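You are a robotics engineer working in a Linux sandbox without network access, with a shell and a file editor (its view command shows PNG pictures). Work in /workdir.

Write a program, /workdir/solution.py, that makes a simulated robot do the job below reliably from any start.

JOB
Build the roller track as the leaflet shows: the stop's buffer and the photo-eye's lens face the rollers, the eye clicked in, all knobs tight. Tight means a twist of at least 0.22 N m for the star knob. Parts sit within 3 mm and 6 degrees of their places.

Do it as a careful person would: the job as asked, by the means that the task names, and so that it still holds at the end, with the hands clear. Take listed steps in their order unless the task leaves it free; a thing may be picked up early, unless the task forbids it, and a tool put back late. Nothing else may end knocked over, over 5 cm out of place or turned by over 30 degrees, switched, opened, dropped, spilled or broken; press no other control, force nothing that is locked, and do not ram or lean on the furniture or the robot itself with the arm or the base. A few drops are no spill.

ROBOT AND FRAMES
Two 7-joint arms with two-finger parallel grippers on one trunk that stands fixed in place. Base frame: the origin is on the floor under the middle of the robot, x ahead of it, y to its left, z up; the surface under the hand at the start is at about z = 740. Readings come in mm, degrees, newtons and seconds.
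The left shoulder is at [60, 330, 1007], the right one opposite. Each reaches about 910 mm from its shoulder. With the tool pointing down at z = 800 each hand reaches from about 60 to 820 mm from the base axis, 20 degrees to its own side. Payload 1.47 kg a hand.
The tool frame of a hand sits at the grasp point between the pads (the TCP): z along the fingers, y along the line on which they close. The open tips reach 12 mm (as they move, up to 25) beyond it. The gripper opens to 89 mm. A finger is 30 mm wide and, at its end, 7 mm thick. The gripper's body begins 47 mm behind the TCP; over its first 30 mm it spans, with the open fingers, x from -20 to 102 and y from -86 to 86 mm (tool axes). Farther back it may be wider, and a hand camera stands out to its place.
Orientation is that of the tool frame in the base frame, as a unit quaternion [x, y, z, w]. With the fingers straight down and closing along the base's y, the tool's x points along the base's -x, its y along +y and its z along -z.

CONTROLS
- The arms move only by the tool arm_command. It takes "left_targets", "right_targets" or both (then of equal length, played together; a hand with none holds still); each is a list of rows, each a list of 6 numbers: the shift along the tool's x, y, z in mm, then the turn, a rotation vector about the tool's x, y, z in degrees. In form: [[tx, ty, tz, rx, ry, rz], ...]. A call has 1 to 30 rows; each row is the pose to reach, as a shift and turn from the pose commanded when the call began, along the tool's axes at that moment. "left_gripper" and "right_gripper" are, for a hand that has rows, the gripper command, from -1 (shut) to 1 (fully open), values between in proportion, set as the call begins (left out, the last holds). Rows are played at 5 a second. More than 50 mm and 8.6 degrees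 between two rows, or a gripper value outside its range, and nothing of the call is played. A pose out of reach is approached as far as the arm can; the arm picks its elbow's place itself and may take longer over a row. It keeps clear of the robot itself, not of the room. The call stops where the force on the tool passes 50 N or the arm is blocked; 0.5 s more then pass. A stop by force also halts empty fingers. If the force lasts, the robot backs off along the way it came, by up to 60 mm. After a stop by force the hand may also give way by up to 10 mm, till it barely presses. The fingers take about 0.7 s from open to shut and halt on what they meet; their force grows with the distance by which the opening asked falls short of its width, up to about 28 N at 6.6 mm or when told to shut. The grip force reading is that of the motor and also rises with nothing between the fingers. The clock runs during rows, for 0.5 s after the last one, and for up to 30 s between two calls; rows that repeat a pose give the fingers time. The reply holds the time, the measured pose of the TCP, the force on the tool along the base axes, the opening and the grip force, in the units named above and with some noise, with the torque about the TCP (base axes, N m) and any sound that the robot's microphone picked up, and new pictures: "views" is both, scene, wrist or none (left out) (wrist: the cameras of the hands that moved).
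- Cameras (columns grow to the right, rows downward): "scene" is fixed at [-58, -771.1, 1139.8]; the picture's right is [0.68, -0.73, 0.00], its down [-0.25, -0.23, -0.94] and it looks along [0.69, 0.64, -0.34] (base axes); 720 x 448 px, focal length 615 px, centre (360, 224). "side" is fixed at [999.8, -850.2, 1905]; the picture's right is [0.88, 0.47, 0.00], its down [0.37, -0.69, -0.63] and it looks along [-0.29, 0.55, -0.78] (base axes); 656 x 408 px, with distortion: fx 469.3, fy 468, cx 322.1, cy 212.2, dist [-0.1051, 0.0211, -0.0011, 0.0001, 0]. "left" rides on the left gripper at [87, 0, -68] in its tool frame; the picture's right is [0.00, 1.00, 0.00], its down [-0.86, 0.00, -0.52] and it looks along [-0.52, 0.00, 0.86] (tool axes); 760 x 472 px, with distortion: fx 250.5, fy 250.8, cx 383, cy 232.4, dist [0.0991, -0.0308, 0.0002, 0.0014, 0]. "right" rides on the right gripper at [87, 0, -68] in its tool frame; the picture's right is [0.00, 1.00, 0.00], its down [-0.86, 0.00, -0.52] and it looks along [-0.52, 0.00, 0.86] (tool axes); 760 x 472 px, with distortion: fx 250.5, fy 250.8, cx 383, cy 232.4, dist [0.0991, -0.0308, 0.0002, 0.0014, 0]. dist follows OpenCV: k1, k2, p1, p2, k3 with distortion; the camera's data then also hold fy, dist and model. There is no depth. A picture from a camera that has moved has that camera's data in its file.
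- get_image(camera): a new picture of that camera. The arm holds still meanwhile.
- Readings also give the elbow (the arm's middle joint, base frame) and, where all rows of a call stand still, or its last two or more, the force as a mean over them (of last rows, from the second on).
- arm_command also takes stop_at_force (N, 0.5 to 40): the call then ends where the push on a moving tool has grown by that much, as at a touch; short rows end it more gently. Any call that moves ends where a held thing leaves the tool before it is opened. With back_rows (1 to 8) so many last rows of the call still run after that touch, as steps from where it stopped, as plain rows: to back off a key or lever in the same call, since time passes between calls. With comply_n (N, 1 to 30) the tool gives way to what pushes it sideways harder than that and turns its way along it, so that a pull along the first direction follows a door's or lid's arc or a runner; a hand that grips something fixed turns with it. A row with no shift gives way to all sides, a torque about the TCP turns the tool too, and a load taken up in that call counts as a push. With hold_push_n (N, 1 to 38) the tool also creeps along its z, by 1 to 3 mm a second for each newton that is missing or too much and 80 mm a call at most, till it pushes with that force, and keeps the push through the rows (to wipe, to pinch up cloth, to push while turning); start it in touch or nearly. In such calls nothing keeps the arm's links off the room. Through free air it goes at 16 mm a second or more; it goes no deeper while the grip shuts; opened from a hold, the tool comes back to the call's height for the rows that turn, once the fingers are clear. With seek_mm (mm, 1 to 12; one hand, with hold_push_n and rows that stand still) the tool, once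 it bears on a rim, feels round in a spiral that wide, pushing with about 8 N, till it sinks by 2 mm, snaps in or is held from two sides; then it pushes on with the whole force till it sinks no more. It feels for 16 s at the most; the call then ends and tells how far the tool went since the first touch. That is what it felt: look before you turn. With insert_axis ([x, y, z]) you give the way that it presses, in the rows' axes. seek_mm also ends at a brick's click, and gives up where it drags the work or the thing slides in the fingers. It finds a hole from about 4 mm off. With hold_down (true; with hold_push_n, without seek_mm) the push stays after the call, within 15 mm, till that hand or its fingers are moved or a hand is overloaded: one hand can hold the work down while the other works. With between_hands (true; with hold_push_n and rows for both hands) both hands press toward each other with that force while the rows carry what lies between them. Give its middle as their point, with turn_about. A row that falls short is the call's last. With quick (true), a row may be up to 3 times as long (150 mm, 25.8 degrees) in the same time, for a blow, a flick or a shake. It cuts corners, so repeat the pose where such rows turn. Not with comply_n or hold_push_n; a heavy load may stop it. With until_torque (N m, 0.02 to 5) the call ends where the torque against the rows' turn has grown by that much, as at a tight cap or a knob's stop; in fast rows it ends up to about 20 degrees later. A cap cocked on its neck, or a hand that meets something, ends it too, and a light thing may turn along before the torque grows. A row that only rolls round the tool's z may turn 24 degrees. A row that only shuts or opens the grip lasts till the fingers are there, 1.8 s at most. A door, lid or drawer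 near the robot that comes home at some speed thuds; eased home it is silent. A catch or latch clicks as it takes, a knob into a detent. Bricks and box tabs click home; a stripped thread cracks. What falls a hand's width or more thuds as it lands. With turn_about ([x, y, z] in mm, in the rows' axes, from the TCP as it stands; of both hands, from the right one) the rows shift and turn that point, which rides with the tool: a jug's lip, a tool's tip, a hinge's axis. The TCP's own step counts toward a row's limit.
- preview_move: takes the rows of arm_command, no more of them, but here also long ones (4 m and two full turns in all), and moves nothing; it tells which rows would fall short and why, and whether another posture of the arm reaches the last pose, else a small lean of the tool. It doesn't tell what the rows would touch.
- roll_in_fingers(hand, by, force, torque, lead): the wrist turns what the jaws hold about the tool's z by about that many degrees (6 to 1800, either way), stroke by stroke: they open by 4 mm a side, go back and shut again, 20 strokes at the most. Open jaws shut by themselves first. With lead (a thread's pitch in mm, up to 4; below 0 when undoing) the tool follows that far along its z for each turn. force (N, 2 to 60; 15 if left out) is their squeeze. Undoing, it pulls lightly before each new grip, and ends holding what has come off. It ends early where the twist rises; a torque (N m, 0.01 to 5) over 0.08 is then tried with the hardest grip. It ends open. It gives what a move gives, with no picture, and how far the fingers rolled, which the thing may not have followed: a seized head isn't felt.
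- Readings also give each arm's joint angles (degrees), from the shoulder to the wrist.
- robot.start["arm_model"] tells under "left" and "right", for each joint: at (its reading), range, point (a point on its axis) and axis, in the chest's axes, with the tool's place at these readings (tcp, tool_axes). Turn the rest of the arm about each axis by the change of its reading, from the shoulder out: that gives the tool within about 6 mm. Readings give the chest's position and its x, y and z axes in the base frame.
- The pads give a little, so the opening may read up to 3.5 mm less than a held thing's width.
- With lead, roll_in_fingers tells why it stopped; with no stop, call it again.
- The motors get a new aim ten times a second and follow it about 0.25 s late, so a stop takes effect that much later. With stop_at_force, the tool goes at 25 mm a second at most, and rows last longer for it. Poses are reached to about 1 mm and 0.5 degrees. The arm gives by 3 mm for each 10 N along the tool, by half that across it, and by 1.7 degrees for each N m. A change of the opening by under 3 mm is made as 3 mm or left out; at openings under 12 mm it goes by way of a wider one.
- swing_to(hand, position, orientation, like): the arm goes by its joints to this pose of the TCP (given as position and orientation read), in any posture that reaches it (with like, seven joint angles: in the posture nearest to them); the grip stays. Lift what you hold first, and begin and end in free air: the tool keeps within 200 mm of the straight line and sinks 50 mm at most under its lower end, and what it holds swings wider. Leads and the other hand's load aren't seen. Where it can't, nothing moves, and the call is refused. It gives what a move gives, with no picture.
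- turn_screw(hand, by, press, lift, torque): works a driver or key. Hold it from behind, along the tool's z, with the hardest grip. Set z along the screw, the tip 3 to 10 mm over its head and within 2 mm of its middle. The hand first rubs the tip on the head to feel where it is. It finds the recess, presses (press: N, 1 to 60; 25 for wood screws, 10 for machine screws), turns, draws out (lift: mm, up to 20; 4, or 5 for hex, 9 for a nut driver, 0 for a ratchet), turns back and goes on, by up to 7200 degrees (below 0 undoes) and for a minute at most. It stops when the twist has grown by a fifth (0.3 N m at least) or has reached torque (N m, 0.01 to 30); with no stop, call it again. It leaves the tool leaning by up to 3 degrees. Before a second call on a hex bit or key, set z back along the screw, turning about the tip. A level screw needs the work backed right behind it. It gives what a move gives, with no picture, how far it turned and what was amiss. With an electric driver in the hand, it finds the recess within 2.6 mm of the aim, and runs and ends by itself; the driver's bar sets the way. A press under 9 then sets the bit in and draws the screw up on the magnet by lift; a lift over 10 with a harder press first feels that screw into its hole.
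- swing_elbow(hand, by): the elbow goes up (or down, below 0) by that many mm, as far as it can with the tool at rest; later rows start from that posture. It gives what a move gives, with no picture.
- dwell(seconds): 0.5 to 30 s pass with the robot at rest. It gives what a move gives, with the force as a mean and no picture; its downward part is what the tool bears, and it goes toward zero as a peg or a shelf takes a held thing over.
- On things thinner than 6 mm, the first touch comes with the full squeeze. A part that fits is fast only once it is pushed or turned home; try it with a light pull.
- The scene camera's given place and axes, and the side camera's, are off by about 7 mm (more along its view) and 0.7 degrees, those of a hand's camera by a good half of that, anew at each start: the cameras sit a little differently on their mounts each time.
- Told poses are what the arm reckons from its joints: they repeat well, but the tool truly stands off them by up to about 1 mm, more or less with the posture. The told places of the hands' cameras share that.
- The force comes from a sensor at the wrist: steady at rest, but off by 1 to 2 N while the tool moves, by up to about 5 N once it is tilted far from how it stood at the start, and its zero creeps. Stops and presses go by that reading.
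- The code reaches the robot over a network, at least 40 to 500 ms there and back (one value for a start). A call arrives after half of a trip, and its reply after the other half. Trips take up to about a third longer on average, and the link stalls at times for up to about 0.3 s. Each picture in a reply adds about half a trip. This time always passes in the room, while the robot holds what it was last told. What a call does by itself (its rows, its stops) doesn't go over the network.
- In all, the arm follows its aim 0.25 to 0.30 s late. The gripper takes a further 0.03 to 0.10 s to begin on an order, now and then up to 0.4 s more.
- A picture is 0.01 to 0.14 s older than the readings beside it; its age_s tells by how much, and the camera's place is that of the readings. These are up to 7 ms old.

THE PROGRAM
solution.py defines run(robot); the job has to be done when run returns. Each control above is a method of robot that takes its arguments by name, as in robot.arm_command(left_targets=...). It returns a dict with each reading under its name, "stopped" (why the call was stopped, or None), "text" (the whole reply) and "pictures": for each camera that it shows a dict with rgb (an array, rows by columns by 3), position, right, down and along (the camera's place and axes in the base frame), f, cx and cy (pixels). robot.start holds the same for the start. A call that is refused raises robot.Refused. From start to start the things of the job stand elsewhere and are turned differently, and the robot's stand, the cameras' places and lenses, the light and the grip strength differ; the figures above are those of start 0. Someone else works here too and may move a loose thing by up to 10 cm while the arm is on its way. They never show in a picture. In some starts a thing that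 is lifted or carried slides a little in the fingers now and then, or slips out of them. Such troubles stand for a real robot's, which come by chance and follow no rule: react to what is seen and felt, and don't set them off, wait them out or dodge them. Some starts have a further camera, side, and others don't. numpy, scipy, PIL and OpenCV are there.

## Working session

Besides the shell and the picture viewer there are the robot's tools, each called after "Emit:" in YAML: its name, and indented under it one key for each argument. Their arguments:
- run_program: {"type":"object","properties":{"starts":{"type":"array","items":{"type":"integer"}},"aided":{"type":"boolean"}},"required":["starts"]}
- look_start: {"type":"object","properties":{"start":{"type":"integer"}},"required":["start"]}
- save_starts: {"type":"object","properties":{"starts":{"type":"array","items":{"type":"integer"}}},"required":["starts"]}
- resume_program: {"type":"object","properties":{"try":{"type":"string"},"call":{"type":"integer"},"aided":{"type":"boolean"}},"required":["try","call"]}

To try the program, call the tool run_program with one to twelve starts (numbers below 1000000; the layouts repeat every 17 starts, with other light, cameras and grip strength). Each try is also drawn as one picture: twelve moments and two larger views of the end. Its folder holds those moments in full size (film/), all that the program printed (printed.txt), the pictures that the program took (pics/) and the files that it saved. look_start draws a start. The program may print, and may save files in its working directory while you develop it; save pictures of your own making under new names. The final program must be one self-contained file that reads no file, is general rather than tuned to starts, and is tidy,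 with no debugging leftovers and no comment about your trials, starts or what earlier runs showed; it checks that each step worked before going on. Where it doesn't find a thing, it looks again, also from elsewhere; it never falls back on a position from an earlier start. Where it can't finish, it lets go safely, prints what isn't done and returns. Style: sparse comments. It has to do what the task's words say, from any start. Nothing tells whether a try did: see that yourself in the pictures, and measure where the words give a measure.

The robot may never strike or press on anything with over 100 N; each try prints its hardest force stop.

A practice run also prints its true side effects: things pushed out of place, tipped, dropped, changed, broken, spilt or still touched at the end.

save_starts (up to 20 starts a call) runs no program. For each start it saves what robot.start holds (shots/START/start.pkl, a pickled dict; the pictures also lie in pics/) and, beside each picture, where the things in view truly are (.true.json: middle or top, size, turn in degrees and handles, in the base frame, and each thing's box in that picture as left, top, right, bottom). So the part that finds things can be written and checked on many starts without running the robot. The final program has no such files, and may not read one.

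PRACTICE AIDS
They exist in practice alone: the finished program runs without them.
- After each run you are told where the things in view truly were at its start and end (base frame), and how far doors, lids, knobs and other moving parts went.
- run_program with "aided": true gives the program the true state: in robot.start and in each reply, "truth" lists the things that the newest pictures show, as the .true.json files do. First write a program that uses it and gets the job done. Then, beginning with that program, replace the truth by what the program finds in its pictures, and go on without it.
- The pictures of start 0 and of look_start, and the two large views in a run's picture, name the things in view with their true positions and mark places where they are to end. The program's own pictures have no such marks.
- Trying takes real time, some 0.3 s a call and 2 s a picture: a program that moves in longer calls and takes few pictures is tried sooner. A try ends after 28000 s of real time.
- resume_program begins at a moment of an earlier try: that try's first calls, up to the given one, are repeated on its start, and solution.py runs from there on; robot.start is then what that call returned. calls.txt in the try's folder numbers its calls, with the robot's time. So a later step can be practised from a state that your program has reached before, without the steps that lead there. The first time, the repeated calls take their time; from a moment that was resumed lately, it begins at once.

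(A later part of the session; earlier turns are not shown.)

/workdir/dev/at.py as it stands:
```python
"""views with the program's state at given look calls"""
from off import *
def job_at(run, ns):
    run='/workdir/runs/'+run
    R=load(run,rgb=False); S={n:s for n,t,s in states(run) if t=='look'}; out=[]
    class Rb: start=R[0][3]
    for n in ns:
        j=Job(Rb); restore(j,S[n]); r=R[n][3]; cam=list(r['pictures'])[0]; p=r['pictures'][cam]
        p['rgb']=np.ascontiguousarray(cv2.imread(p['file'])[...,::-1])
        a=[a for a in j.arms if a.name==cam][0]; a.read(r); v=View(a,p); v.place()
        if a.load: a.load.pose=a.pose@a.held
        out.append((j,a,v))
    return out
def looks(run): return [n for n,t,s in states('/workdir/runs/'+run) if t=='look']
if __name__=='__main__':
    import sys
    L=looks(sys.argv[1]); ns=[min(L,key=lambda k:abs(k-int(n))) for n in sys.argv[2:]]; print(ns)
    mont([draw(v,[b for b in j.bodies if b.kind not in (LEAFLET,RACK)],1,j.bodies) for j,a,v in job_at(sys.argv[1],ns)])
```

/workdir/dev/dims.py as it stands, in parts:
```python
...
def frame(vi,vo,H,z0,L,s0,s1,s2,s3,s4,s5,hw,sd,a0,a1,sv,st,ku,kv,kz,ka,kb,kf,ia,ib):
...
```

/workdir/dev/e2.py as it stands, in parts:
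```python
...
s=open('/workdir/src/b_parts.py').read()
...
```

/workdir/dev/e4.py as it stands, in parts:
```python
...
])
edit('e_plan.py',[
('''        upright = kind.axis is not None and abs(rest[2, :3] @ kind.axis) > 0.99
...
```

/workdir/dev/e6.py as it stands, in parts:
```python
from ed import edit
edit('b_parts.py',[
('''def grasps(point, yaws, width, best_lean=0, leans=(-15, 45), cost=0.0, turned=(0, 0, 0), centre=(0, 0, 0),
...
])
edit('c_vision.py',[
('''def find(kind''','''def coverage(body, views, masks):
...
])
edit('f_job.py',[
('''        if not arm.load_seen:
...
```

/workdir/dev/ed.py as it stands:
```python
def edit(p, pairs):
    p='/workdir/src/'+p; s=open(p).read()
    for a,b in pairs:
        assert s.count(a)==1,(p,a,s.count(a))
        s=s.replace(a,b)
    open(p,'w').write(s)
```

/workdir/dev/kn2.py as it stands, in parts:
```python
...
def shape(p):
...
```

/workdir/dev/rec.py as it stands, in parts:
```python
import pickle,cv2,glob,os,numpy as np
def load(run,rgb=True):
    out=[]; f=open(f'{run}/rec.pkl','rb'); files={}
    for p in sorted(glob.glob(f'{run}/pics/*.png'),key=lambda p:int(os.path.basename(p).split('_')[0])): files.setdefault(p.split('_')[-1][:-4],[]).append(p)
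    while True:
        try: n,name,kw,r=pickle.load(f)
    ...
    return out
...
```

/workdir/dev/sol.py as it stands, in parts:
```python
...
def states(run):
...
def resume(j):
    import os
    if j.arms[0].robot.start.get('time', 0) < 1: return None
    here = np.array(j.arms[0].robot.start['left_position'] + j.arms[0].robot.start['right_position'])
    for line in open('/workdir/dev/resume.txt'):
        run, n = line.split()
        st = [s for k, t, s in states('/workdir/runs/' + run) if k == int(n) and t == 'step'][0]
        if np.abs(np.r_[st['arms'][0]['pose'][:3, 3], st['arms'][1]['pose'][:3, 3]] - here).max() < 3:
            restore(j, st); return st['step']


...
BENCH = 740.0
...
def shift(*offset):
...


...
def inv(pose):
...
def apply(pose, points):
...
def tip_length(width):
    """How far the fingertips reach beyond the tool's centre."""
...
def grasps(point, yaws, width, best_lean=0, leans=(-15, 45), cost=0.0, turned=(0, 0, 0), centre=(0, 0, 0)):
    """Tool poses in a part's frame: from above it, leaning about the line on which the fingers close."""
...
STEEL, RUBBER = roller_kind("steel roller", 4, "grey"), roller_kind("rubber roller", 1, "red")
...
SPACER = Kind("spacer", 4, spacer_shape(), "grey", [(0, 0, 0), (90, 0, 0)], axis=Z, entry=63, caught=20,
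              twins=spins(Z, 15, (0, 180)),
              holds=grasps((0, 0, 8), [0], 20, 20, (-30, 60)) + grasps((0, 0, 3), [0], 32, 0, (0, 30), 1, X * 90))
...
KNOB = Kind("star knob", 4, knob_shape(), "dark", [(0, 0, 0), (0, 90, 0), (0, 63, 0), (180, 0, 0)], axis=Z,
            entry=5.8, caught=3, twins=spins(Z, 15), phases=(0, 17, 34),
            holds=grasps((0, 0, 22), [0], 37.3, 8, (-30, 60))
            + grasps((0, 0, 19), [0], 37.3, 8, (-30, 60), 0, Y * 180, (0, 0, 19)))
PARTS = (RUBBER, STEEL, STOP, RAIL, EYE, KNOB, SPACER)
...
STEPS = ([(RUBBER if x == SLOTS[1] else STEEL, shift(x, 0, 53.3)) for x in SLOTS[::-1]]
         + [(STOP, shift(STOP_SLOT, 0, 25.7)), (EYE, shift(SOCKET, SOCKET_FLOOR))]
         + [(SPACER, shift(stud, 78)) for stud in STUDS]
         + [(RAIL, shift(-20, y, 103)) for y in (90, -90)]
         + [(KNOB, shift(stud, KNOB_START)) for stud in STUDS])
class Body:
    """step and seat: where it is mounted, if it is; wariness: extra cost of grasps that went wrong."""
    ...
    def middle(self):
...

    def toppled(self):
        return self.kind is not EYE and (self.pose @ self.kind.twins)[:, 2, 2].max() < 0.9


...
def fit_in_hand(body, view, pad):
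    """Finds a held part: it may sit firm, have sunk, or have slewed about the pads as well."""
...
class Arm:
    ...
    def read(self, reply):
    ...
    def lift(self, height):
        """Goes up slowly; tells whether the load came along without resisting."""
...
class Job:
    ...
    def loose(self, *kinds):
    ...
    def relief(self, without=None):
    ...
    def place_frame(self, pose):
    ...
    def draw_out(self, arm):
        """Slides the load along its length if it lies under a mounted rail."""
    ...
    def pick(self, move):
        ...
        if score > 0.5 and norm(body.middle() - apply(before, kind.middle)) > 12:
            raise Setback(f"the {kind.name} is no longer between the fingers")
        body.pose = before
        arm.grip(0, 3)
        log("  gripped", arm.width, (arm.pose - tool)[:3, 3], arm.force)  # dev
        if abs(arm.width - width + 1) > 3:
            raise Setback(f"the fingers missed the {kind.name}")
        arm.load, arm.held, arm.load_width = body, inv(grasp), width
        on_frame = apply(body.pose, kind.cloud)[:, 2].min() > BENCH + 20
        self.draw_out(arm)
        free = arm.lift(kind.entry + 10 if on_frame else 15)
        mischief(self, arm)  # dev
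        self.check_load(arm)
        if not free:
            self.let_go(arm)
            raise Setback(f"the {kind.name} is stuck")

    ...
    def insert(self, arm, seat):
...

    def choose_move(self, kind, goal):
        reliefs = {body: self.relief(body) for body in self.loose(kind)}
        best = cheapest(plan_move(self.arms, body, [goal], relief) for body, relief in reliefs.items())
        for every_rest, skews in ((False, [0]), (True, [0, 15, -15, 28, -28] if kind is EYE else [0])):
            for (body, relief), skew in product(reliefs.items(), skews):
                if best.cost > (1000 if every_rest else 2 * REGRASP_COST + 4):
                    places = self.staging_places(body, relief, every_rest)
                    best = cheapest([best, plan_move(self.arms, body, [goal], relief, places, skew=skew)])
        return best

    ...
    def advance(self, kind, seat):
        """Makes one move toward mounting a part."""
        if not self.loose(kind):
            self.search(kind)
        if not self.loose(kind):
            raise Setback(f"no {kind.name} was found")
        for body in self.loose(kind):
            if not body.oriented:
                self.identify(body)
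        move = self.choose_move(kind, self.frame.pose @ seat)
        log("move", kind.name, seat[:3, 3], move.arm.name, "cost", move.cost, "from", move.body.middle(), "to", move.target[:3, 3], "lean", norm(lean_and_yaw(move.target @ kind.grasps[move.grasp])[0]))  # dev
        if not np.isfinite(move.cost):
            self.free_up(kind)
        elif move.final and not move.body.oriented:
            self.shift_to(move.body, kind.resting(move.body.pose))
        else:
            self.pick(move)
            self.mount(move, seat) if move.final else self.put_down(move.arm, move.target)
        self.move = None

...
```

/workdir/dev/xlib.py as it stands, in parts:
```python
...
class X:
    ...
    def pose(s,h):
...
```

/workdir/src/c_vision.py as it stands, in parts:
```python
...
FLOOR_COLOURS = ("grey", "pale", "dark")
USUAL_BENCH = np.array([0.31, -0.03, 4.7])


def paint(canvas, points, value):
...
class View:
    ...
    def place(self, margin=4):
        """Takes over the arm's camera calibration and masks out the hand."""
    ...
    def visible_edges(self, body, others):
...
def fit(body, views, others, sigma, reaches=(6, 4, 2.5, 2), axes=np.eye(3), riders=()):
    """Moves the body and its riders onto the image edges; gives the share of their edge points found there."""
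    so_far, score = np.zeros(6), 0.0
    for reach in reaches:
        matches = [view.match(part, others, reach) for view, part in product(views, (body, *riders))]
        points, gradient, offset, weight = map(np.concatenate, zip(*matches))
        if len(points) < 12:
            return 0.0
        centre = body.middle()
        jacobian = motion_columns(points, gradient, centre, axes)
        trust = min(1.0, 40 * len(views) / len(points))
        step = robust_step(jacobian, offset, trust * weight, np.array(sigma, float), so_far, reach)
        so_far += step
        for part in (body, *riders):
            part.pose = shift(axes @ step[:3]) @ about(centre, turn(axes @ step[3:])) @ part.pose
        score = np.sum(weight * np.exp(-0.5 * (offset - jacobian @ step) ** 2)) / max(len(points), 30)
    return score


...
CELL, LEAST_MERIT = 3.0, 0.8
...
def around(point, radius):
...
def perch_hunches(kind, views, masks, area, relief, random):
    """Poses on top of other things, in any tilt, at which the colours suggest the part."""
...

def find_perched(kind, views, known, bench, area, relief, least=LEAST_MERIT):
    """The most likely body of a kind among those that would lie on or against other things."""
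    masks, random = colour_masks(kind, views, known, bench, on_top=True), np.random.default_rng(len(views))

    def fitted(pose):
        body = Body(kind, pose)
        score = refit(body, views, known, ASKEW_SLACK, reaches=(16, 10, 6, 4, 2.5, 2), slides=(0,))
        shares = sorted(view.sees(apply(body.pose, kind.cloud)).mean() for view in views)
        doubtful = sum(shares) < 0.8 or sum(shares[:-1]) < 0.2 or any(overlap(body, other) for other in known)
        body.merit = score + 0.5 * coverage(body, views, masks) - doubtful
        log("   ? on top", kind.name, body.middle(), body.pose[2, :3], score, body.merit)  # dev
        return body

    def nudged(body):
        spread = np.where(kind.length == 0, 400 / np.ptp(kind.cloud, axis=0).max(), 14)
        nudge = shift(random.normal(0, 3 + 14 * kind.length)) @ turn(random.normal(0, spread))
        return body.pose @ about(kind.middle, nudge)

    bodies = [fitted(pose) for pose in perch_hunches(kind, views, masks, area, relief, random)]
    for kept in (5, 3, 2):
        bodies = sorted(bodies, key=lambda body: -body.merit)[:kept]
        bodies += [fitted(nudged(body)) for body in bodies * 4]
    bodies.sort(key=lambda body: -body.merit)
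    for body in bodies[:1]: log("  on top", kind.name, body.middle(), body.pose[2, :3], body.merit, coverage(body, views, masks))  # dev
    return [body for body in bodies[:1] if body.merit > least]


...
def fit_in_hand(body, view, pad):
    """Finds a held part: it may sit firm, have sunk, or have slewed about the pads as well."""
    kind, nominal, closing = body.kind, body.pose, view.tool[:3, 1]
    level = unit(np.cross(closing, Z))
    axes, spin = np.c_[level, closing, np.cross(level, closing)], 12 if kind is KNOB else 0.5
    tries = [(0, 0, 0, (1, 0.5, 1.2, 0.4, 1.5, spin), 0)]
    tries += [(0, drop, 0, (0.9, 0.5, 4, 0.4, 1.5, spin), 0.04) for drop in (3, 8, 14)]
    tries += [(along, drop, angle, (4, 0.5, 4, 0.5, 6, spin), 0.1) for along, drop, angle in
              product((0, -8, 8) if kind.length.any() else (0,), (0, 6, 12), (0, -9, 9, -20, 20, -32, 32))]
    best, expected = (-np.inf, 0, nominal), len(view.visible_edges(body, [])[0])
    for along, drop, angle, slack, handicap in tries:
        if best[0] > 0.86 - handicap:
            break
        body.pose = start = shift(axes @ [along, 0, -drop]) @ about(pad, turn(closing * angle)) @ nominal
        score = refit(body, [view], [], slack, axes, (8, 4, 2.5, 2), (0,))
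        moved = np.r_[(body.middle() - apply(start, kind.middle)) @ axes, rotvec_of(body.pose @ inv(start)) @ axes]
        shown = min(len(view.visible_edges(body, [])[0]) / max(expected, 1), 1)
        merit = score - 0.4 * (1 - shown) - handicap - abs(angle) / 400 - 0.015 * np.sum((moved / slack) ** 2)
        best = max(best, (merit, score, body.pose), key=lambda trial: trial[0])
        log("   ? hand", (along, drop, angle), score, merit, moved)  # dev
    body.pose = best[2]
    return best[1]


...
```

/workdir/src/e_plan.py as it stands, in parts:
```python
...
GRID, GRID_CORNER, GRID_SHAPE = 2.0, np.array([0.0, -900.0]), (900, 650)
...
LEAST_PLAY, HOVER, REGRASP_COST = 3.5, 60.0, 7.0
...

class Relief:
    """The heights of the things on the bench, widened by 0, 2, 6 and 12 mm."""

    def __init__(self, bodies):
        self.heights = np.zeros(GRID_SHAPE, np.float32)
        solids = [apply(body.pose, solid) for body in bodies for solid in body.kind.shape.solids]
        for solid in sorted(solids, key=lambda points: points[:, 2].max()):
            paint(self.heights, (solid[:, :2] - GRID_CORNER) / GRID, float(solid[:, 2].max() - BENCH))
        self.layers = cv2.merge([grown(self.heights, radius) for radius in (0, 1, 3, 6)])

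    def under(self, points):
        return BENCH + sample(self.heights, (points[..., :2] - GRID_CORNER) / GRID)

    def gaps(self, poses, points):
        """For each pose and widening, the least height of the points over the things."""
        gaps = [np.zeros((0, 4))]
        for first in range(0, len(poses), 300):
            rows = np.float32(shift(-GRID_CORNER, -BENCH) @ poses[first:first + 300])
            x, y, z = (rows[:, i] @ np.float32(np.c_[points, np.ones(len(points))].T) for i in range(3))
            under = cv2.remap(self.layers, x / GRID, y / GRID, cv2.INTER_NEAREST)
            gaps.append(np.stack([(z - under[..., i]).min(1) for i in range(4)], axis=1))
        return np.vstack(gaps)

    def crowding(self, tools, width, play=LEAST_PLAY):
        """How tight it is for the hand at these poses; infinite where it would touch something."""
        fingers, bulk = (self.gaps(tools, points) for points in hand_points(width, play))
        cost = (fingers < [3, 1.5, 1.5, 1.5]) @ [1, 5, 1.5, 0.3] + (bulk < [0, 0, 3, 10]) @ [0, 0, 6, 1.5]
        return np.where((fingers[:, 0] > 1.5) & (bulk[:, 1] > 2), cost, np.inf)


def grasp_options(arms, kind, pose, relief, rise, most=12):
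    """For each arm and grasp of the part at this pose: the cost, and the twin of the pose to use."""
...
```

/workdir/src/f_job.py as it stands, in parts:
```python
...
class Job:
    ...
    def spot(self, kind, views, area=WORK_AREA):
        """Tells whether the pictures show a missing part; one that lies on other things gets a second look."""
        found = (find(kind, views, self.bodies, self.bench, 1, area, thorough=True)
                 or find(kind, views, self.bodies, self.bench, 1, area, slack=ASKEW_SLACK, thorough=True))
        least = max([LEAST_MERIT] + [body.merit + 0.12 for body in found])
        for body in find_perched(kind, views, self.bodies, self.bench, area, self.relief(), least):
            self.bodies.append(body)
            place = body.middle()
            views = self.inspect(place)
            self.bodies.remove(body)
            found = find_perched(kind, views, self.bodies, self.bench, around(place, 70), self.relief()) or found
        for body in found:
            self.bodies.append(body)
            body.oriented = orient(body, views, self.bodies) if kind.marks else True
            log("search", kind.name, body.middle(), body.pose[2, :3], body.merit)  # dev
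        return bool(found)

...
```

View /workdir/v/a.png

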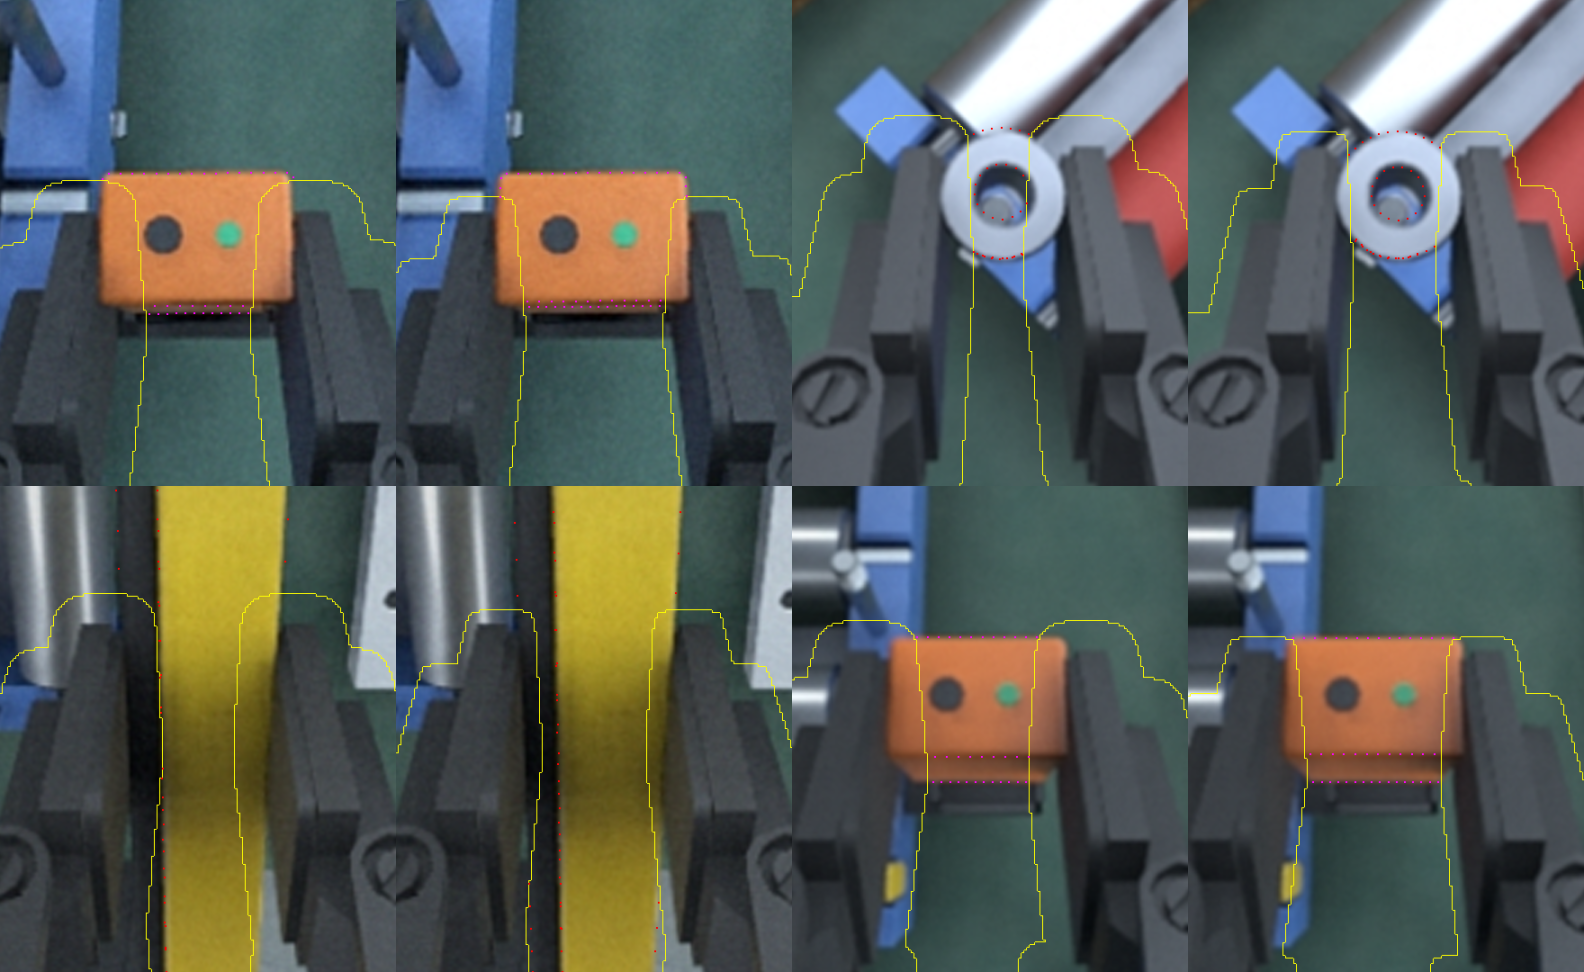

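```bash
cd /workdir; python3 - <<'E'
import sys; sys.path.insert(0,'/workdir/dev')
from ed import edit
edit('c_vision.py',[('''    best, expected = (-np.inf, 0, nominal), len(view.visible_edges(body, [])[0])
''','''    if len(view.visible_edges(body, [])[0]) < FEW_EDGES:
        view.place()
    best, expected = (-np.inf, 0, nominal), len(view.visible_edges(body, [])[0])
'''),
('''/ max(len(points), 30)''','''/ max(len(points), FEW_EDGES)'''),
('''USUAL_BENCH = np.array([0.31, -0.03, 4.7])
''','''USUAL_BENCH = np.array([0.31, -0.03, 4.7])
FEW_EDGES = 30
''')])
E
cat dev/slips.py; cat dev/mis3.py dev/dropA.py dev/dropB.py; grep -h "slipped\|slid too" runs/0{12,13,14,15,16,17,18,19,21,22,24,25,27}_*/printed.txt -H | sed 's/runs.//; s/.printed.txt//' | cut -c1-120
```

```text
from rec import *
import sys,re
for d in sorted(glob.glob('/workdir/runs/0*_start*')):
    if not os.path.exists(d+'/rec.pkl') or not os.path.exists(d+'/log.txt'): continue
    try: R=load(d,False)
    except Exception as e: continue
    L=open(d+'/log.txt').read()
    gr=[int(m) for m in re.findall(r'\[(\d+) \d+\]   gripped',L)]
    mv=[(int(a),b) for a,b in re.findall(r'\[(\d+) \d+\] (?:move|aside|shift) (\w+.\w+)',L)]
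    for n,name,kw,r in R:
        if isinstance(r,dict) and 'left the tool' in (r.get('stopped') or ''):
            h='left' if 'left_targets' in kw else 'right'
            g=max([k for k in gr if k<n],default=n-2); r0=R[g][3]
            print(d[-12:],n,'pick no',gr.index(g) if g in gr else -1,([b for a,b in mv if a<n] or ['?'])[-1],'calls after grip',n-g,'dt %.1f'%(r['time']-r0['time']),'moved',(np.array(r[h+'_position'])-r0[h+'_position']).round(),r['stopped'][:18],'thud' in r['text'])


DROPPED = set()
def mischief(job, arm):
    kind = arm.load.kind
    seed = int(abs(job.frame.pose[0, 3] * 100 + job.frame.pose[1, 3] * 10)) + job.step
    rng = np.random.default_rng(seed)
    if job.step in DROPPED or job.step not in DROP_STEPS or STEPS[job.step][0] is not kind or not job.move.final:
        return
    DROPPED.add(job.step)
    goal = job.move.target @ inv(arm.held)
    way = job.route(arm, raised(goal, max(STUD_TOP + 15 - (apply(job.move.target, kind.cloud)[:, 2].min() - BENCH), kind.entry + 32)))
    fine = [blend(a, b, s) for a, b in zip(way, way[1:]) for s in (0, .33, .66)]
    local = np.array([apply(inv(job.frame.pose) @ p @ arm.held, kind.middle) for p in fine])
    ok = np.nonzero((np.abs(local[:, 0]) < 175) & (np.abs(local[:, 1]) < 105) & (norm(local[:, :2] - (inv(job.frame.pose) @ job.move.target)[:2, 3]) > 20))[0]
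    if not len(ok):
        return log("no drop place")
    k = rng.choice(ok)
    arm.follow(way[:k // 3 + 1] + [fine[k]])
    log("MISCHIEF", kind.name, local[k], (arm.pose @ arm.held)[:3, 3])
    arm.grip(min(arm.load_width + 24, FULL_OPEN), 4)
    arm.move(arm.in_reach(raised(arm.aim, 50)))
    arm.grip(0, 3)


def _no_tighten(self, knob):
    pass
Job.tighten = _no_tighten


def _build(self):
    if resume(self) is None:
        self.survey()
    while self.step <= max(DROP_STEPS):
        snapshot("step")
        for attempt in range(4):
            try:
                if attempt:
                    self.recover()
                self.do_step()
                break
            except Setback as setback:
                log("SETBACK", setback); print(self.step, setback)
                if "was found" in str(setback): attempt = 9; break
        if not [b for b in self.bodies if b.step == self.step]:
            print("GAVE UP", self.step); log("GAVE UP", self.step)
            with suppress(Setback):
                self.empty_hand()
            if self.step < 13: return
        self.step += 1
Job.build = _build
DROP_STEPS = (11, 12, 13, 14, 15)
DROP_STEPS = (1, 4, 5, 6, 7, 8)
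012_start73:11 the guide rail slipped out
012_start78:2 the steel roller slipped out
012_start78:5 the end stop slipped out
012_start78:5 the end stop slipped out
012_start78:5 the end stop slipped out
012_start82:13 the star knob slipped out
012_start83:7 the spacer slipped out
012_start83:12 the guide rail slipped out
013_start110:5 the end stop slipped out
013_start113:0 the steel roller slipped out
014_start122:6 the photo-eye has slid too far in the fingers
015_start125:1 the steel roller slipped out
015_start131:1 the steel roller slipped out
015_start131:13 the star knob slipped out
015_start135:0 the steel roller slipped out
015_start135:7 the spacer slipped out
016_start136:1 the steel roller slipped out
016_start136:3 the rubber roller slipped out
016_start136:5 the end stop slipped out
016_start136:6 the photo-eye slipped out
016_start136:7 the spacer slipped out
016_start136:9 the spacer slipped out
016_start136:11 the guide rail slipped out
016_start136:12 the guide rail slipped out
016_start136:13 the star knob slipped out
016_start136:14 the star knob slipped out
016_start136:15 the star knob slipped out
016_start138:1 the steel roller slipped out
016_start138:3 the rubber roller slipped out
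016_start138:5 the end stop slipped out
016_start138:6 the photo-eye slipped out
016_start138:7 the spacer slipped out
016_start138:9 the spacer slipped out
016_start138:11 the guide rail slipped out
016_start138:12 the guide rail slipped out
016_start138:12 the guide rail slipped out
016_start138:13 the star knob slipped out
016_start138:14 the star knob slipped out
016_start138:14 the star knob slipped out
016_start138:15 the star knob slipped out
016_start141:1 the steel roller slipped out
016_start141:3 the rubber roller slipped out
016_start141:5 the end stop slipped out
016_start141:6 the photo-eye slipped out
016_start141:7 the spacer slipped out
016_start141:9 the spacer slipped out
016_start141:11 the guide rail slipped out
016_start141:12 the guide rail slipped out
016_start141:13 the star knob slipped out
016_start141:14 the star knob slipped out
016_start141:15 the star knob slipped out
016_start141:16 the star knob slipped out
016_start144:1 the steel roller slipped out
016_start144:3 the rubber roller slipped out
016_start144:5 the end stop slipped out
016_start144:6 the photo-eye slipped out
016_start144:7 the spacer slipped out
016_start144:9 the spacer slipped out
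016_start144:11 the guide rail slipped out
016_start144:12 the guide rail slipped out
016_start144:13 the star knob slipped out
016_start144:14 the star knob slipped out
016_start144:15 the star knob slipped out
017_start136:1 the steel roller slipped out
017_start136:3 the rubber roller slipped out
017_start136:5 the end stop slipped out
017_start136:6 the photo-eye slipped out
017_start136:7 the spacer slipped out
017_start136:9 the spacer slipped out
017_start136:11 the guide rail slipped out
017_start136:12 the guide rail slipped out
017_start136:13 the star knob slipped out
017_start136:14 the star knob slipped out
017_start136:15 the star knob slipped out
017_start138:1 the steel roller slipped out
017_start138:3 the rubber roller slipped out
017_start138:5 the end stop slipped out
017_start138:6 the photo-eye slipped out
017_start138:6 the photo-eye slipped out
017_start138:7 the spacer slipped out
017_start138:9 the spacer slipped out
017_start138:11 the guide rail slipped out
017_start138:12 the guide rail slipped out
017_start138:13 the star knob slipped out
017_start138:14 the star knob slipped out
017_start138:15 the star knob slipped out
017_start138:16 the star knob slipped out
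017_start144:1 the steel roller slipped out
017_start144:3 the rubber roller slipped out
017_start144:5 the end stop slipped out
017_start144:6 the photo-eye slipped out
017_start144:7 the spacer slipped out
017_start144:9 the spacer slipped out
017_start144:11 the guide rail slipped out
017_start144:12 the guide rail slipped out
017_start144:13 the star knob slipped out
017_start144:14 the star knob slipped out
017_start144:15 the star knob slipped out
017_start144:16 the star knob slipped out
017_start146:1 the steel roller slipped out
017_start146:3 the rubber roller slipped out
017_start146:5 the end stop slipped out
017_start146:6 the photo-eye slipped out
017_start146:6 the photo-eye slipped out
017_start146:7 the spacer slipped out
017_start146:9 the spacer slipped out
017_start146:11 the guide rail slipped out
017_start146:12 the guide rail slipped out
017_start146:13 the star knob slipped out
017_start146:14 the star knob slipped out
017_start146:15 the star knob slipped out
017_start146:16 the star knob slipped out
019_start161:10 the spacer slipped out
019_start161:11 the guide rail slipped out
019_start161:12 the guide rail slipped out
019_start166:9 the spacer has slid too far in the fingers
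019_start168:6 the photo-eye has slid too far in the fingers
022_start178:1 the steel roller slipped out
022_start178:5 the guide rail slipped out
022_start179:12 the guide rail slipped out
022_start181:12 the guide rail slipped out
022_start184:1 the steel roller slipped out
024_start176:0 the steel roller slipped out
024_start176:1 the steel roller slipped out
024_start176:2 the steel roller slipped out
024_start176:3 the rubber roller slipped out
024_start179:0 the steel roller slipped out
024_start179:1 the steel roller slipped out
024_start179:2 the steel roller slipped out
024_start179:3 the rubber roller slipped out
024_start180:0 the steel roller slipped out
024_start180:1 the steel roller slipped out
024_start180:2 the steel roller slipped out
024_start180:3 the rubber roller slipped out
024_start183:0 the steel roller slipped out
024_start183:1 the steel roller slipped out
024_start183:2 the steel roller slipped out
024_start183:3 the rubber roller slipped out
024_start184:0 the steel roller slipped out
024_start184:1 the steel roller slipped out
024_start184:2 the steel roller slipped out
024_start184:3 the rubber roller slipped out
024_start184:Stopped, as the guide rail slipped out. Not done: end stop, photo-eye, spacer, spacer, spacer, spacer, guid
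025_start2006:Step 12 of 17: the guide rail slipped out.
025_start2006:Step 13 of 17: the guide rail slipped out.
025_start2007:Step 11 of 17: the spacer slipped out.
025_start2008:Step 6 of 17: the guide rail slipped out.
025_start2009:Step 12 of 17: the guide rail slipped out.
027_start2020:Step 13 of 17: the guide rail slipped out.
027_start2021:Step 17 of 17: the star knob slipped out.
027_start2023:Step 3 of 17: the steel roller slipped out.
027_start2023:Step 11 of 17: the spacer slipped out.
027_start2023:Step 13 of 17: the guide rail slipped out.
027_start2023:Step 13 of 17: the guide rail slipped out.
027_start2023:Step 17 of 17: the star knob slipped out.
```

```bash
cd /workdir/dev; python3 slips.py 2>&1 | cut -c1-150
```

```text
/012_start73 220 pick no 12 guide rail calls after grip 2 dt 3.0 moved [  1.  -1. 154.] stopped in row 5 ( False
/012_start78 67 pick no 2 steel roller calls after grip 2 dt 2.3 moved [ -0.  -0. 105.] stopped in row 4 ( False
/012_start78 166 pick no 7 end stop calls after grip 2 dt 2.3 moved [ -0.   0. 110.] stopped in row 4 ( False
/012_start78 182 pick no 8 end stop calls after grip 2 dt 2.8 moved [ -0.  -0. 140.] stopped in row 5 ( False
/012_start78 217 pick no 9 end stop calls after grip 21 dt 34.7 moved [ 118. -190.   67.] stopped in row 5 ( False
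/012_start82 476 pick no 16 star knob calls after grip 12 dt 20.6 moved [-170. -163.   31.] stopped in row 8 ( False
/012_start83 154 pick no 8 spacer calls after grip 2 dt 3.3 moved [  9.  38. 145.] stopped in row 7 ( False
/012_start83 244 pick no 14 guide rail calls after grip 2 dt 2.5 moved [ -1.  -0. 116.] stopped in row 4 ( False
013_start110 130 pick no 6 end stop calls after grip 2 dt 3.2 moved [ -0.   0. 143.] stopped in row 5 ( False
013_start113 41 pick no 0 steel roller calls after grip 2 dt 3.5 moved [  0.  -0. 143.] stopped in row 5 ( False
015_start125 59 pick no 1 steel roller calls after grip 2 dt 2.9 moved [ -1.   1. 109.] stopped in row 4 ( False
015_start131 59 pick no 1 steel roller calls after grip 2 dt 2.9 moved [ -0.   1. 116.] stopped in row 4 ( False
015_start131 305 pick no 16 star knob calls after grip 2 dt 2.7 moved [ -1.  -0. 123.] stopped in row 4 ( False
015_start135 42 pick no 0 steel roller calls after grip 2 dt 2.7 moved [ -1.  -0. 114.] stopped in row 4 ( False
015_start135 282 pick no 10 spacer calls after grip 3 dt 5.3 moved [ 89.  80. 170.] stopped in row 10  True
016_start138 1060 pick no 24 guide rail calls after grip 2 dt 3.2 moved [ -0.   0. 112.] stopped in row 4 ( False
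016_start138 1158 pick no 29 star knob calls after grip 2 dt 3.2 moved [ -5.  -0. 137.] stopped in row 4 ( False
017_start138 284 pick no 11 photo-eye calls after grip 2 dt 6.9 moved [ 0. -4. 76.] stopped in row 23  False
017_start138 491 pick no 21 guide rail calls after grip 2 dt 2.9 moved [ 0. -1. 82.] stopped in row 3 ( False
017_start146 313 pick no 13 photo-eye calls after grip 3 dt 5.3 moved [-29.  89. 126.] stopped in row 10  True
019_start161 261 pick no 12 spacer calls after grip 2 dt 4.5 moved [ 22. 321. 139.] stopped in row 12  True
019_start161 326 pick no 15 guide rail calls after grip 2 dt 3.2 moved [ -1.   0. 140.] stopped in row 4 ( False
019_start161 359 pick no 17 guide rail calls after grip 2 dt 3.2 moved [  0.  -0. 115.] stopped in row 4 ( False
022_start178 58 pick no 1 steel roller calls after grip 2 dt 3.7 moved [  0.  -2. 159.] stopped in row 7 ( True
022_start178 153 pick no 6 guide rail calls after grip 2 dt 3.5 moved [ 29. -10.  58.] stopped in row 4 ( False
022_start179 248 pick no 12 guide rail calls after grip 2 dt 3.6 moved [ -6.  31. 158.] stopped in row 8 ( True
022_start181 294 pick no 14 guide rail calls after grip 2 dt 5.0 moved [-35. 155. 143.] stopped in row 11  False
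022_start184 58 pick no 1 steel roller calls after grip 2 dt 3.5 moved [ -0.   0. 159.] stopped in row 6 ( False
024_start184 207 pick no 9 steel roller calls after grip 2 dt 3.5 moved [21. 17. 57.] stopped in row 5 ( False
26_start2012 306 pick no 14 guide rail calls after grip 3 dt 4.9 moved [ -2.  15. 133.] stopped in row 6 ( False
28_start2020 106 pick no 4 steel roller calls after grip 2 dt 3.9 moved [-11. -34.  76.] stopped in row 5 ( False
28_start2020 140 pick no 6 end stop calls after grip 2 dt 3.4 moved [ -1.  -1. 113.] stopped in row 4 ( False
```

```bash
cd /workdir; python3 - <<'E'
import sys; sys.path.insert(0,'/workdir/dev')
from ed import edit
edit('b_parts.py',[('''    def toppled(self):
''','''    def perched(self):
        return apply(self.pose, self.kind.cloud)[:, 2].min() > BENCH + 20

    def toppled(self):
''')])
edit('f_job.py',[('''        on_frame = apply(body.pose, kind.cloud)[:, 2].min() > BENCH + 20
        self.draw_out(arm)
        free = arm.lift(kind.entry + 10 if on_frame else 15)
''','''        self.draw_out(arm)
        free = arm.lift(kind.entry + 10 if body.perched() else 15)
'''),
('''    def choose_move(self, kind, goal):
        reliefs = {body: self.relief(body) for body in self.loose(kind)}
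''','''    def choose_move(self, bodies, goal):
        kind, reliefs = bodies[0].kind, {body: self.relief(body) for body in bodies}
'''),
('''        move = self.choose_move(kind, self.frame.pose @ seat)
''','''        goal, in_the_way = self.frame.pose @ seat, [body for body in self.loose(kind) if body.perched()]
        move = self.choose_move(in_the_way or self.loose(kind), goal)
        if in_the_way and not np.isfinite(move.cost):
            move = self.choose_move(self.loose(kind), goal)
''')])
E
grep -n "choose_move" dev/*.py | grep -v "^dev/sol.py" | head; python3 dev/build.py lib; cd dev; python3 - <<'E'
from at import *
for (j,a,v) in job_at('028_start2020',[228,261]):
    v.place(10); b=a.load; n=b.pose
    print(fit_in_hand(b,v,apply(a.pose,Z*(tip_length(a.load_width)-6))), (b.pose-n)[:3,3])
    j.step=7; a.load=None; b.seat=STEPS[6][1]; b.step=6; j.place_frame(j.frame.pose)
    m=j.choose_move(j.loose(SPACER), j.frame.pose@STEPS[7][1]); print(m.cost,[o.perched() for o in j.loose(*PARTS)])
E
cd ..; python3 dev/build.py dev; python3 -c "import ast;ast.parse(open('solution.py').read())"; grep -c DROP_STEPS solution.py
```

```text
dev/mis2.py:52:            move = self.choose_move(RAIL, self.frame.pose @ STEPS[11][1])
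dev/simplan.py:12:        m=j.choose_move(kind,j.frame.pose@seat); tip=False
0.8819518110743502 [ 0.43  0.05 -1.09]
11.810372990859186 [np.False_, np.False_, np.False_, np.False_, np.False_, np.False_, np.False_, np.False_, np.False_, np.False_]
0.9537446231138418 [-0.94 -0.14 -0.32]
11.810372990859186 [np.False_, np.False_, np.False_, np.False_, np.False_, np.False_, np.False_, np.False_, np.False_, np.False_]
0
```

```bash
cd /workdir; dev/lv 028_start2009 360 420 | head -40; dev/lv 028_start2009 570 620 | head -30; dev/lv 028_start2016 570 640 | head -30; cat dev/fin.py
```

```text
361 MISCHIEF star knob [-88.27 60.17 169.18] [734.76 98.21 893.91]
364 SETBACK the star knob slipped out
374 on top star knob [725.24 125.15 790.17] [ 0.4 0.91 -0.1 ] 0.51 0.23
382 on top star knob [608.37 122.99 811.62] [ 0.96 0.09 -0.27] 0.63 0.39
391 on top star knob [610.22 122.73 808.2 ] [-0.14 -0.02 0.99] 0.92 0.44
399 inspected star knob [610.15 122.16 808.2 ] [-0.07 -0.56 -0.01]
399 on top star knob [608.99 126.55 814.84] [ 0.38 -0.84 -0.39] 0.75 0.52
415 on top star knob [679.89 -57.38 825.03] [-0.3 -0.6 -0.74] 0.56 -0.05
573 on top star knob [691.42 -57.34 803.91] [0.32 0.94 0.13] 0.46 0.15
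589 on top star knob [610.72 122.62 808.07] [-0.11 -0.01 0.99] 0.98 0.48
595 inspected star knob [610.99 122.23 808.06] [ 0.27 -0.39 -0.01]
595 on top star knob [609.41 121.97 807.77] [0.06 0.13 0.99] 1.09 0.59
595 search star knob [609.41 121.97 807.77] [0.06 0.13 0.99] 1.09
595 SETBACK the star knob was not where it had been
597 move star knob [-110. -90. 119.2] right cost 15.07 from [ 532.22 -595.63 755.67] to [582.75 122.43 859.2 ] lean 30.00
601 seen star knob 0.69 [0.37 1.5 0.01] [-0.31 0.14 -0.67]
604 close 0.56 [-0.05 0.12 -0. ] [ 0.25 -0.11 0.53]
605 gripped 37.70 [0.26 0.41 0.27] [ 0.52 -1.49 0.59]
607 MISCHIEF star knob [ 163.21 -104.23 170.17] [ 569.07 -143.76 898.68]
608 text heard: thud, thud, thud
610 SETBACK the star knob slipped out
619 on top star knob [667.64 -59.03 798.76] [ 0.76 0.51 -0.4 ] 0.54 0.16
571 seen star knob 0.80 [ 0.36 -0.45 -0.01] [ 0. -0. -0.]
574 close 0.72 [-0.35 0.19 -0.02] [-0. 0. 0.]
575 gripped 37.70 [-0.25 0.26 -0.66] [-0.33 -1. 0.04]
577 MISCHIEF star knob [-17.37 -52.96 160.31] [472.74 -49.14 885.17]
580 SETBACK the star knob slipped out
589 on top star knob [471.19 -74.88 821. ] [-0.59 -0.28 0.76] 0.65 0.43
595 on top star knob [471.23 -88.27 824.74] [-0.14 -0.97 -0.21] 0.52 0.20
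603 on top star knob [ 546.92 -151.43 793.01] [-0.96 -0.07 -0.26] 0.45 0.17
611 on top star knob [467.95 -78.83 828.5 ] [-0.73 0.68 0.01] -0.20 0.40
611 search star knob [504.69 -76.22 754.8 ] [0. 0. 1.] 0.75
611 move star knob [-110. -90. 119.2] left cost inf from [ 602.56 -321.81 755.58] to [444.77 45.92 859.2 ] lean 30.00
611 rake star knob [ 602.56 -321.81 755.58] right 46 [ 602.56 -326.9 804.08] (array([ 0., -0., 0.]), np.float64(180.0)) [ -0. -20. 0.]
613 touched [ 0.24 0. -18.08] [ 0. -0.4 0.5]
614 pressed [ 0.04 0.1 -20.28] [ 0. -0.5 0.4]
615 raked [ 0.14 -20.3 -20.68] [ 0. -0.1 0.7]
622 on top star knob [ 605.37 -335.78 760.56] [-0.95 -0.21 -0.23] 0.83 0.75
622 search star knob [ 603.13 -339.72 755.57] [-0.89 -0.07 0.45] 1.07
622 SETBACK the star knob cannot be gripped
624 move star knob [-110. -90. 119.2] right cost 18.10 from [ 603.13 -339.72 755.57] to [444.77 45.92 859.2 ] lean 60.00
626 seen star knob 0.71 [0.1 0.27 0.04] [ 0. -0.31 0.61]
629 close 0.68 [ 0.38 -0.28 0.05] [ 0. -0.22 0.44]
630 gripped 37.10 [ 0.11 0.13 -0.22] [ 0.26 -0.05 0.42]
633 load 0.86 [ 0.57 -0.48 0.53] [0.05 0.88 0.09]
635 load 0.89 [ 0.01 -0.11 0.43] [0.05 0.31 0.08]
637 lowered (0, 0, 0) left -0.06 of 5.80 [-0.91 -0.55 -0.06] [-1.6 0.5 0.6] [0.1 0.05 0.04]
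640 verify star knob 0.81 [-0.51 0.92 -0.05] [ 0.15 -0.14 0. ]
"""views of a final-build run from its pics"""
from off import *
import json
S0=pickle.load(open('/workdir/shots/0/start.pkl','rb'))
class Rb: start=S0
def fin_views(run, lo, hi, arms):
    V=[]
    for f in sorted(glob.glob(f'/workdir/runs/{run}/pics/*.png'),key=lambda p:int(os.path.basename(p).split('_')[0])):
        n,cam=os.path.basename(f)[:-4].split('_'); n=int(n)
        if cam not in arms or not lo<=n<=hi or not os.path.exists(f[:-4]+'.json'): continue
        p=json.load(open(f[:-4]+'.json')); p['rgb']=np.ascontiguousarray(cv2.imread(f)[...,::-1])
        a=arms[cam]; p0=S0['pictures'][cam]; a.read(S0)
        rel=a.pose[:3,:3].T@np.c_[p0['right'],p0['down'],p0['along']]
        R=np.c_[p['right'],p['down'],p['along']]@np.linalg.inv(rel)
        a.pose=np.eye(4); a.pose[:3,:3]=R; a.pose[:3,3]=np.array(p['position'])-R@CAMERA_PLACE; a.width=88.7
        v=View(a,p); v.n=n; V.append(v)
    return V
def job2020():
    j=Job(Rb); arms={a.name:a for a in j.arms}
    V=fin_views('027_start2020',1,36,arms); assert j.find_frame(V)
    x,y=j.frame.pose[:2,3]; j.bodies+=find(LEAFLET,V,j.bodies,None,1,(np.array([x+100,y-400]),np.array([x+600,y+400])))
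    j.bodies+=find(RACK,V,j.bodies,None,1); j.bench=bench_outline(V)
    for i,(k,s) in enumerate(STEPS[:12]):
        b=Body(k,j.frame.pose@s); b.seat,b.step=s,i; j.bodies.append(b)
    j.bodies+=find(KNOB,V,j.bodies,j.bench,4,rests=KNOB.rests[:1]); j.step=12
    W=fin_views('027_start2020',330,440,arms)
    for v in W: v.place()
    return j,W
if __name__=='__main__':
    j,W=job2020(); print(j.frame.pose[:3,3],[v.n for v in W])
    pickle.dump((state_of(j),),open('j2020.pkl','wb'))
    ims=[]
    for v in W:
        if v.n in (337,339,342,356,358,374):
            im=draw(v,[],1); m=v.coloured('pale')>0; g=im.copy(); g[m]=(0,0,255); g[v.glare&~m]=(0,255,255); ims.append(g)
    mont(ims)
```

```bash
cd /workdir; python3 - <<'E'
import sys; sys.path.insert(0,'/workdir/dev')
from ed import edit
edit('c_vision.py',[('''def find_perched(kind, views, known, bench, area, relief, least=LEAST_MERIT):
''','''def find_perched(kind, views, known, bench, area, relief, least=LEAST_MERIT, guesses=()):
'''),
('''for pose in perch_hunches(kind, views, masks, area, relief, random)]''','''for pose in (*guesses, *perch_hunches(kind, views, masks, area, relief, random))]''')])
edit('f_job.py',[('''            found = find_perched(kind, views, self.bodies, self.bench, around(place, 70), self.relief()) or found
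''','''            found = find_perched(kind, views, self.bodies, self.bench, around(place, 70), self.relief(),
                                 guesses=[body.pose]) or found
''')])
edit('e_plan.py',[('''class Relief:
''','''def terraces(body):
    """Points and height of the body's convex pieces; a mounted roller is stepped, as a part may lie in the groove."""
    for solid in body.kind.shape.solids:
        points = apply(body.pose, solid)
        top = points[:, 2].max()
        if body.kind in (STEEL, RUBBER) and body.seat is not None:
            yield from ((points[points[:, 2] > top - below], top - step) for step, below in ((0, 2), (1.4, 6), (5.5, 12), (11.7, 40)))
        else:
            yield points, top


class Relief:
'''),
('''        solids = [apply(body.pose, solid) for body in bodies for solid in body.kind.shape.solids]
        for solid in sorted(solids, key=lambda points: points[:, 2].max()):
            paint(self.heights, (solid[:, :2] - GRID_CORNER) / GRID, float(solid[:, 2].max() - BENCH))
''','''        for points, height in sorted((piece for body in bodies for piece in terraces(body)), key=lambda piece: piece[1]):
            paint(self.heights, (points[:, :2] - GRID_CORNER) / GRID, float(height - BENCH))
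''')])
E
python3 dev/build.py lib; cd dev; cat > p6.py <<'E'
from at import *
import time
run='028_start2009'
SS=states('/workdir/runs/'+run); print([(n,s['step']) for n,t,s in SS if t=='step'])
(j,a,v),=job_at(run,[601])
for b in j.loose(KNOB):
    print(b.middle(),b.pose[2,:3],b.perched())
    if b.perched():
        t=time.time(); r=j.relief(b); print('relief',time.time()-t)
        c,_=grasp_options(j.arms,KNOB,b.pose,r,HOVER); print(np.sort(c)[:5])
        m=j.choose_move([b],j.frame.pose@STEPS[15][1]); print(m.cost,m.final,m.arm.name,m.target[:3,3],m.grasp)
        T=b.pose@m.source@KNOB.grasps[m.grasp]; print((inv(j.frame.pose)@T).round(2))
        print(inv(j.frame.pose)@b.pose)
E
python3 p6.py
```

```text
[(33, 0), (50, 1), (66, 2), (82, 3), (98, 4), (114, 5), (131, 6), (167, 7), (185, 8), (202, 9), (218, 10), (249, 11), (313, 12), (351, 13), (472, 14), (515, 15)]
[ 532.22 -595.63  755.67] [-0.89 -0.08  0.45] False
[609.41 121.97 807.77] [0.06 0.13 0.99] True
relief 0.011479616165161133
[inf inf inf inf inf]
inf True left [582.75 122.43 859.2 ] 0
[[   0.59    0.76   -0.27 -108.85]
 [   0.6    -0.63   -0.49  -59.78]
 [  -0.55    0.13   -0.83   78.27]
 [   0.      0.      0.      1.  ]]
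[[  -0.64    0.76   -0.06 -108.67]
 [  -0.76   -0.63    0.13  -64.6 ]
 [   0.06    0.13    0.99   53.06]
 [   0.      0.      0.      1.  ]]
```

```bash
cd /workdir/dev; cat > p6.py <<'E'
from at import *
import time,sol
for run,n in (('028_start2009',601),('028_start2016',574)):
  (j,a,v),=job_at(run,[n])
  for b in j.loose(KNOB): j.bodies.remove(b)
  for x in (-110,-50,10,70):
    row=[]
    for y in (-50,-30,0,30,50):
        b=Body(KNOB,j.frame.pose@shift(x,y,52)); j.bodies.append(b)
        r=j.relief(b); c,_=grasp_options(j.arms,KNOB,b.pose,r,HOVER); m=j.choose_move([b],j.frame.pose@STEPS[15][1])
        row.append((round(float(c.min()),1),round(float(m.cost),1),bool(m.final))); j.bodies.remove(b)
    print(run,x,row)
E
python3 p6.py
```

```text
028_start2009 -110 [(inf, inf, True), (10.8, 20.6, True), (3.3, 14.3, True), (inf, inf, True), (inf, inf, True)]
028_start2009 -50 [(inf, inf, True), (14.4, 24.9, True), (1.5, 11.8, True), (10.8, 20.5, True), (inf, inf, True)]
028_start2009 10 [(inf, inf, True), (10.7, 20.5, True), (1.7, 12.1, True), (16.3, 26.9, True), (inf, inf, True)]
028_start2009 70 [(inf, inf, True), (10.7, 20.5, True), (3.0, 13.5, True), (inf, inf, True), (inf, inf, True)]
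028_start2016 -110 [(inf, inf, True), (10.5, 20.3, True), (3.1, 13.7, True), (inf, inf, True), (inf, inf, True)]
028_start2016 -50 [(inf, inf, True), (10.3, 20.3, True), (1.3, 11.8, True), (14.4, 24.9, True), (inf, inf, True)]
028_start2016 10 [(inf, inf, True), (10.6, 20.4, True), (1.4, 11.9, True), (inf, inf, True), (inf, inf, True)]
028_start2016 70 [(inf, inf, True), (14.4, 24.9, True), (2.8, 13.3, True), (inf, inf, True), (inf, inf, True)]
```

```bash
cd /workdir; python3 - <<'E'
import sys,re; sys.path.insert(0,'/workdir/dev')
s=open('src/e_plan.py').read()
a=s.index('def terraces(body):'); b=s.index('class Relief:')
s=s[:a]+'''def terraces(body):
    """The body's convex pieces with their heights; a mounted roller is stepped, as a part may lie against it."""
    stepped = body.kind in (STEEL, RUBBER) and body.seat is not None
    for solid in body.kind.shape.solids:
        points = apply(body.pose, solid)
        levels = np.unique(points[:, 2].round(1)) if stepped else (points[:, 2].min(), points[:, 2].max())
        for low, high in zip(levels, levels[1:]):
            yield points[points[:, 2] > low - 0.1], high


'''+s[b:]
open('src/e_plan.py','w').write(s)
E
python3 dev/build.py lib; cd dev; python3 p6.py; cd ..; python3 dev/build.py dev
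```

```text
028_start2009 -110 [(inf, inf, True), (10.8, 20.6, True), (3.3, 14.3, True), (inf, inf, True), (inf, inf, True)]
028_start2009 -50 [(inf, inf, True), (14.4, 24.9, True), (1.5, 11.8, True), (10.8, 20.5, True), (inf, inf, True)]
028_start2009 10 [(inf, inf, True), (10.7, 20.5, True), (1.7, 12.1, True), (16.3, 26.9, True), (inf, inf, True)]
028_start2009 70 [(inf, inf, True), (10.7, 20.5, True), (3.0, 13.5, True), (inf, inf, True), (inf, inf, True)]
028_start2016 -110 [(inf, inf, True), (10.5, 20.3, True), (3.1, 13.7, True), (inf, inf, True), (inf, inf, True)]
028_start2016 -50 [(inf, inf, True), (10.3, 20.3, True), (1.3, 11.8, True), (14.4, 24.9, True), (inf, inf, True)]
028_start2016 10 [(inf, inf, True), (10.6, 20.4, True), (1.4, 11.9, True), (inf, inf, True), (inf, inf, True)]
028_start2016 70 [(inf, inf, True), (14.4, 24.9, True), (2.8, 13.3, True), (inf, inf, True), (inf, inf, True)]
```

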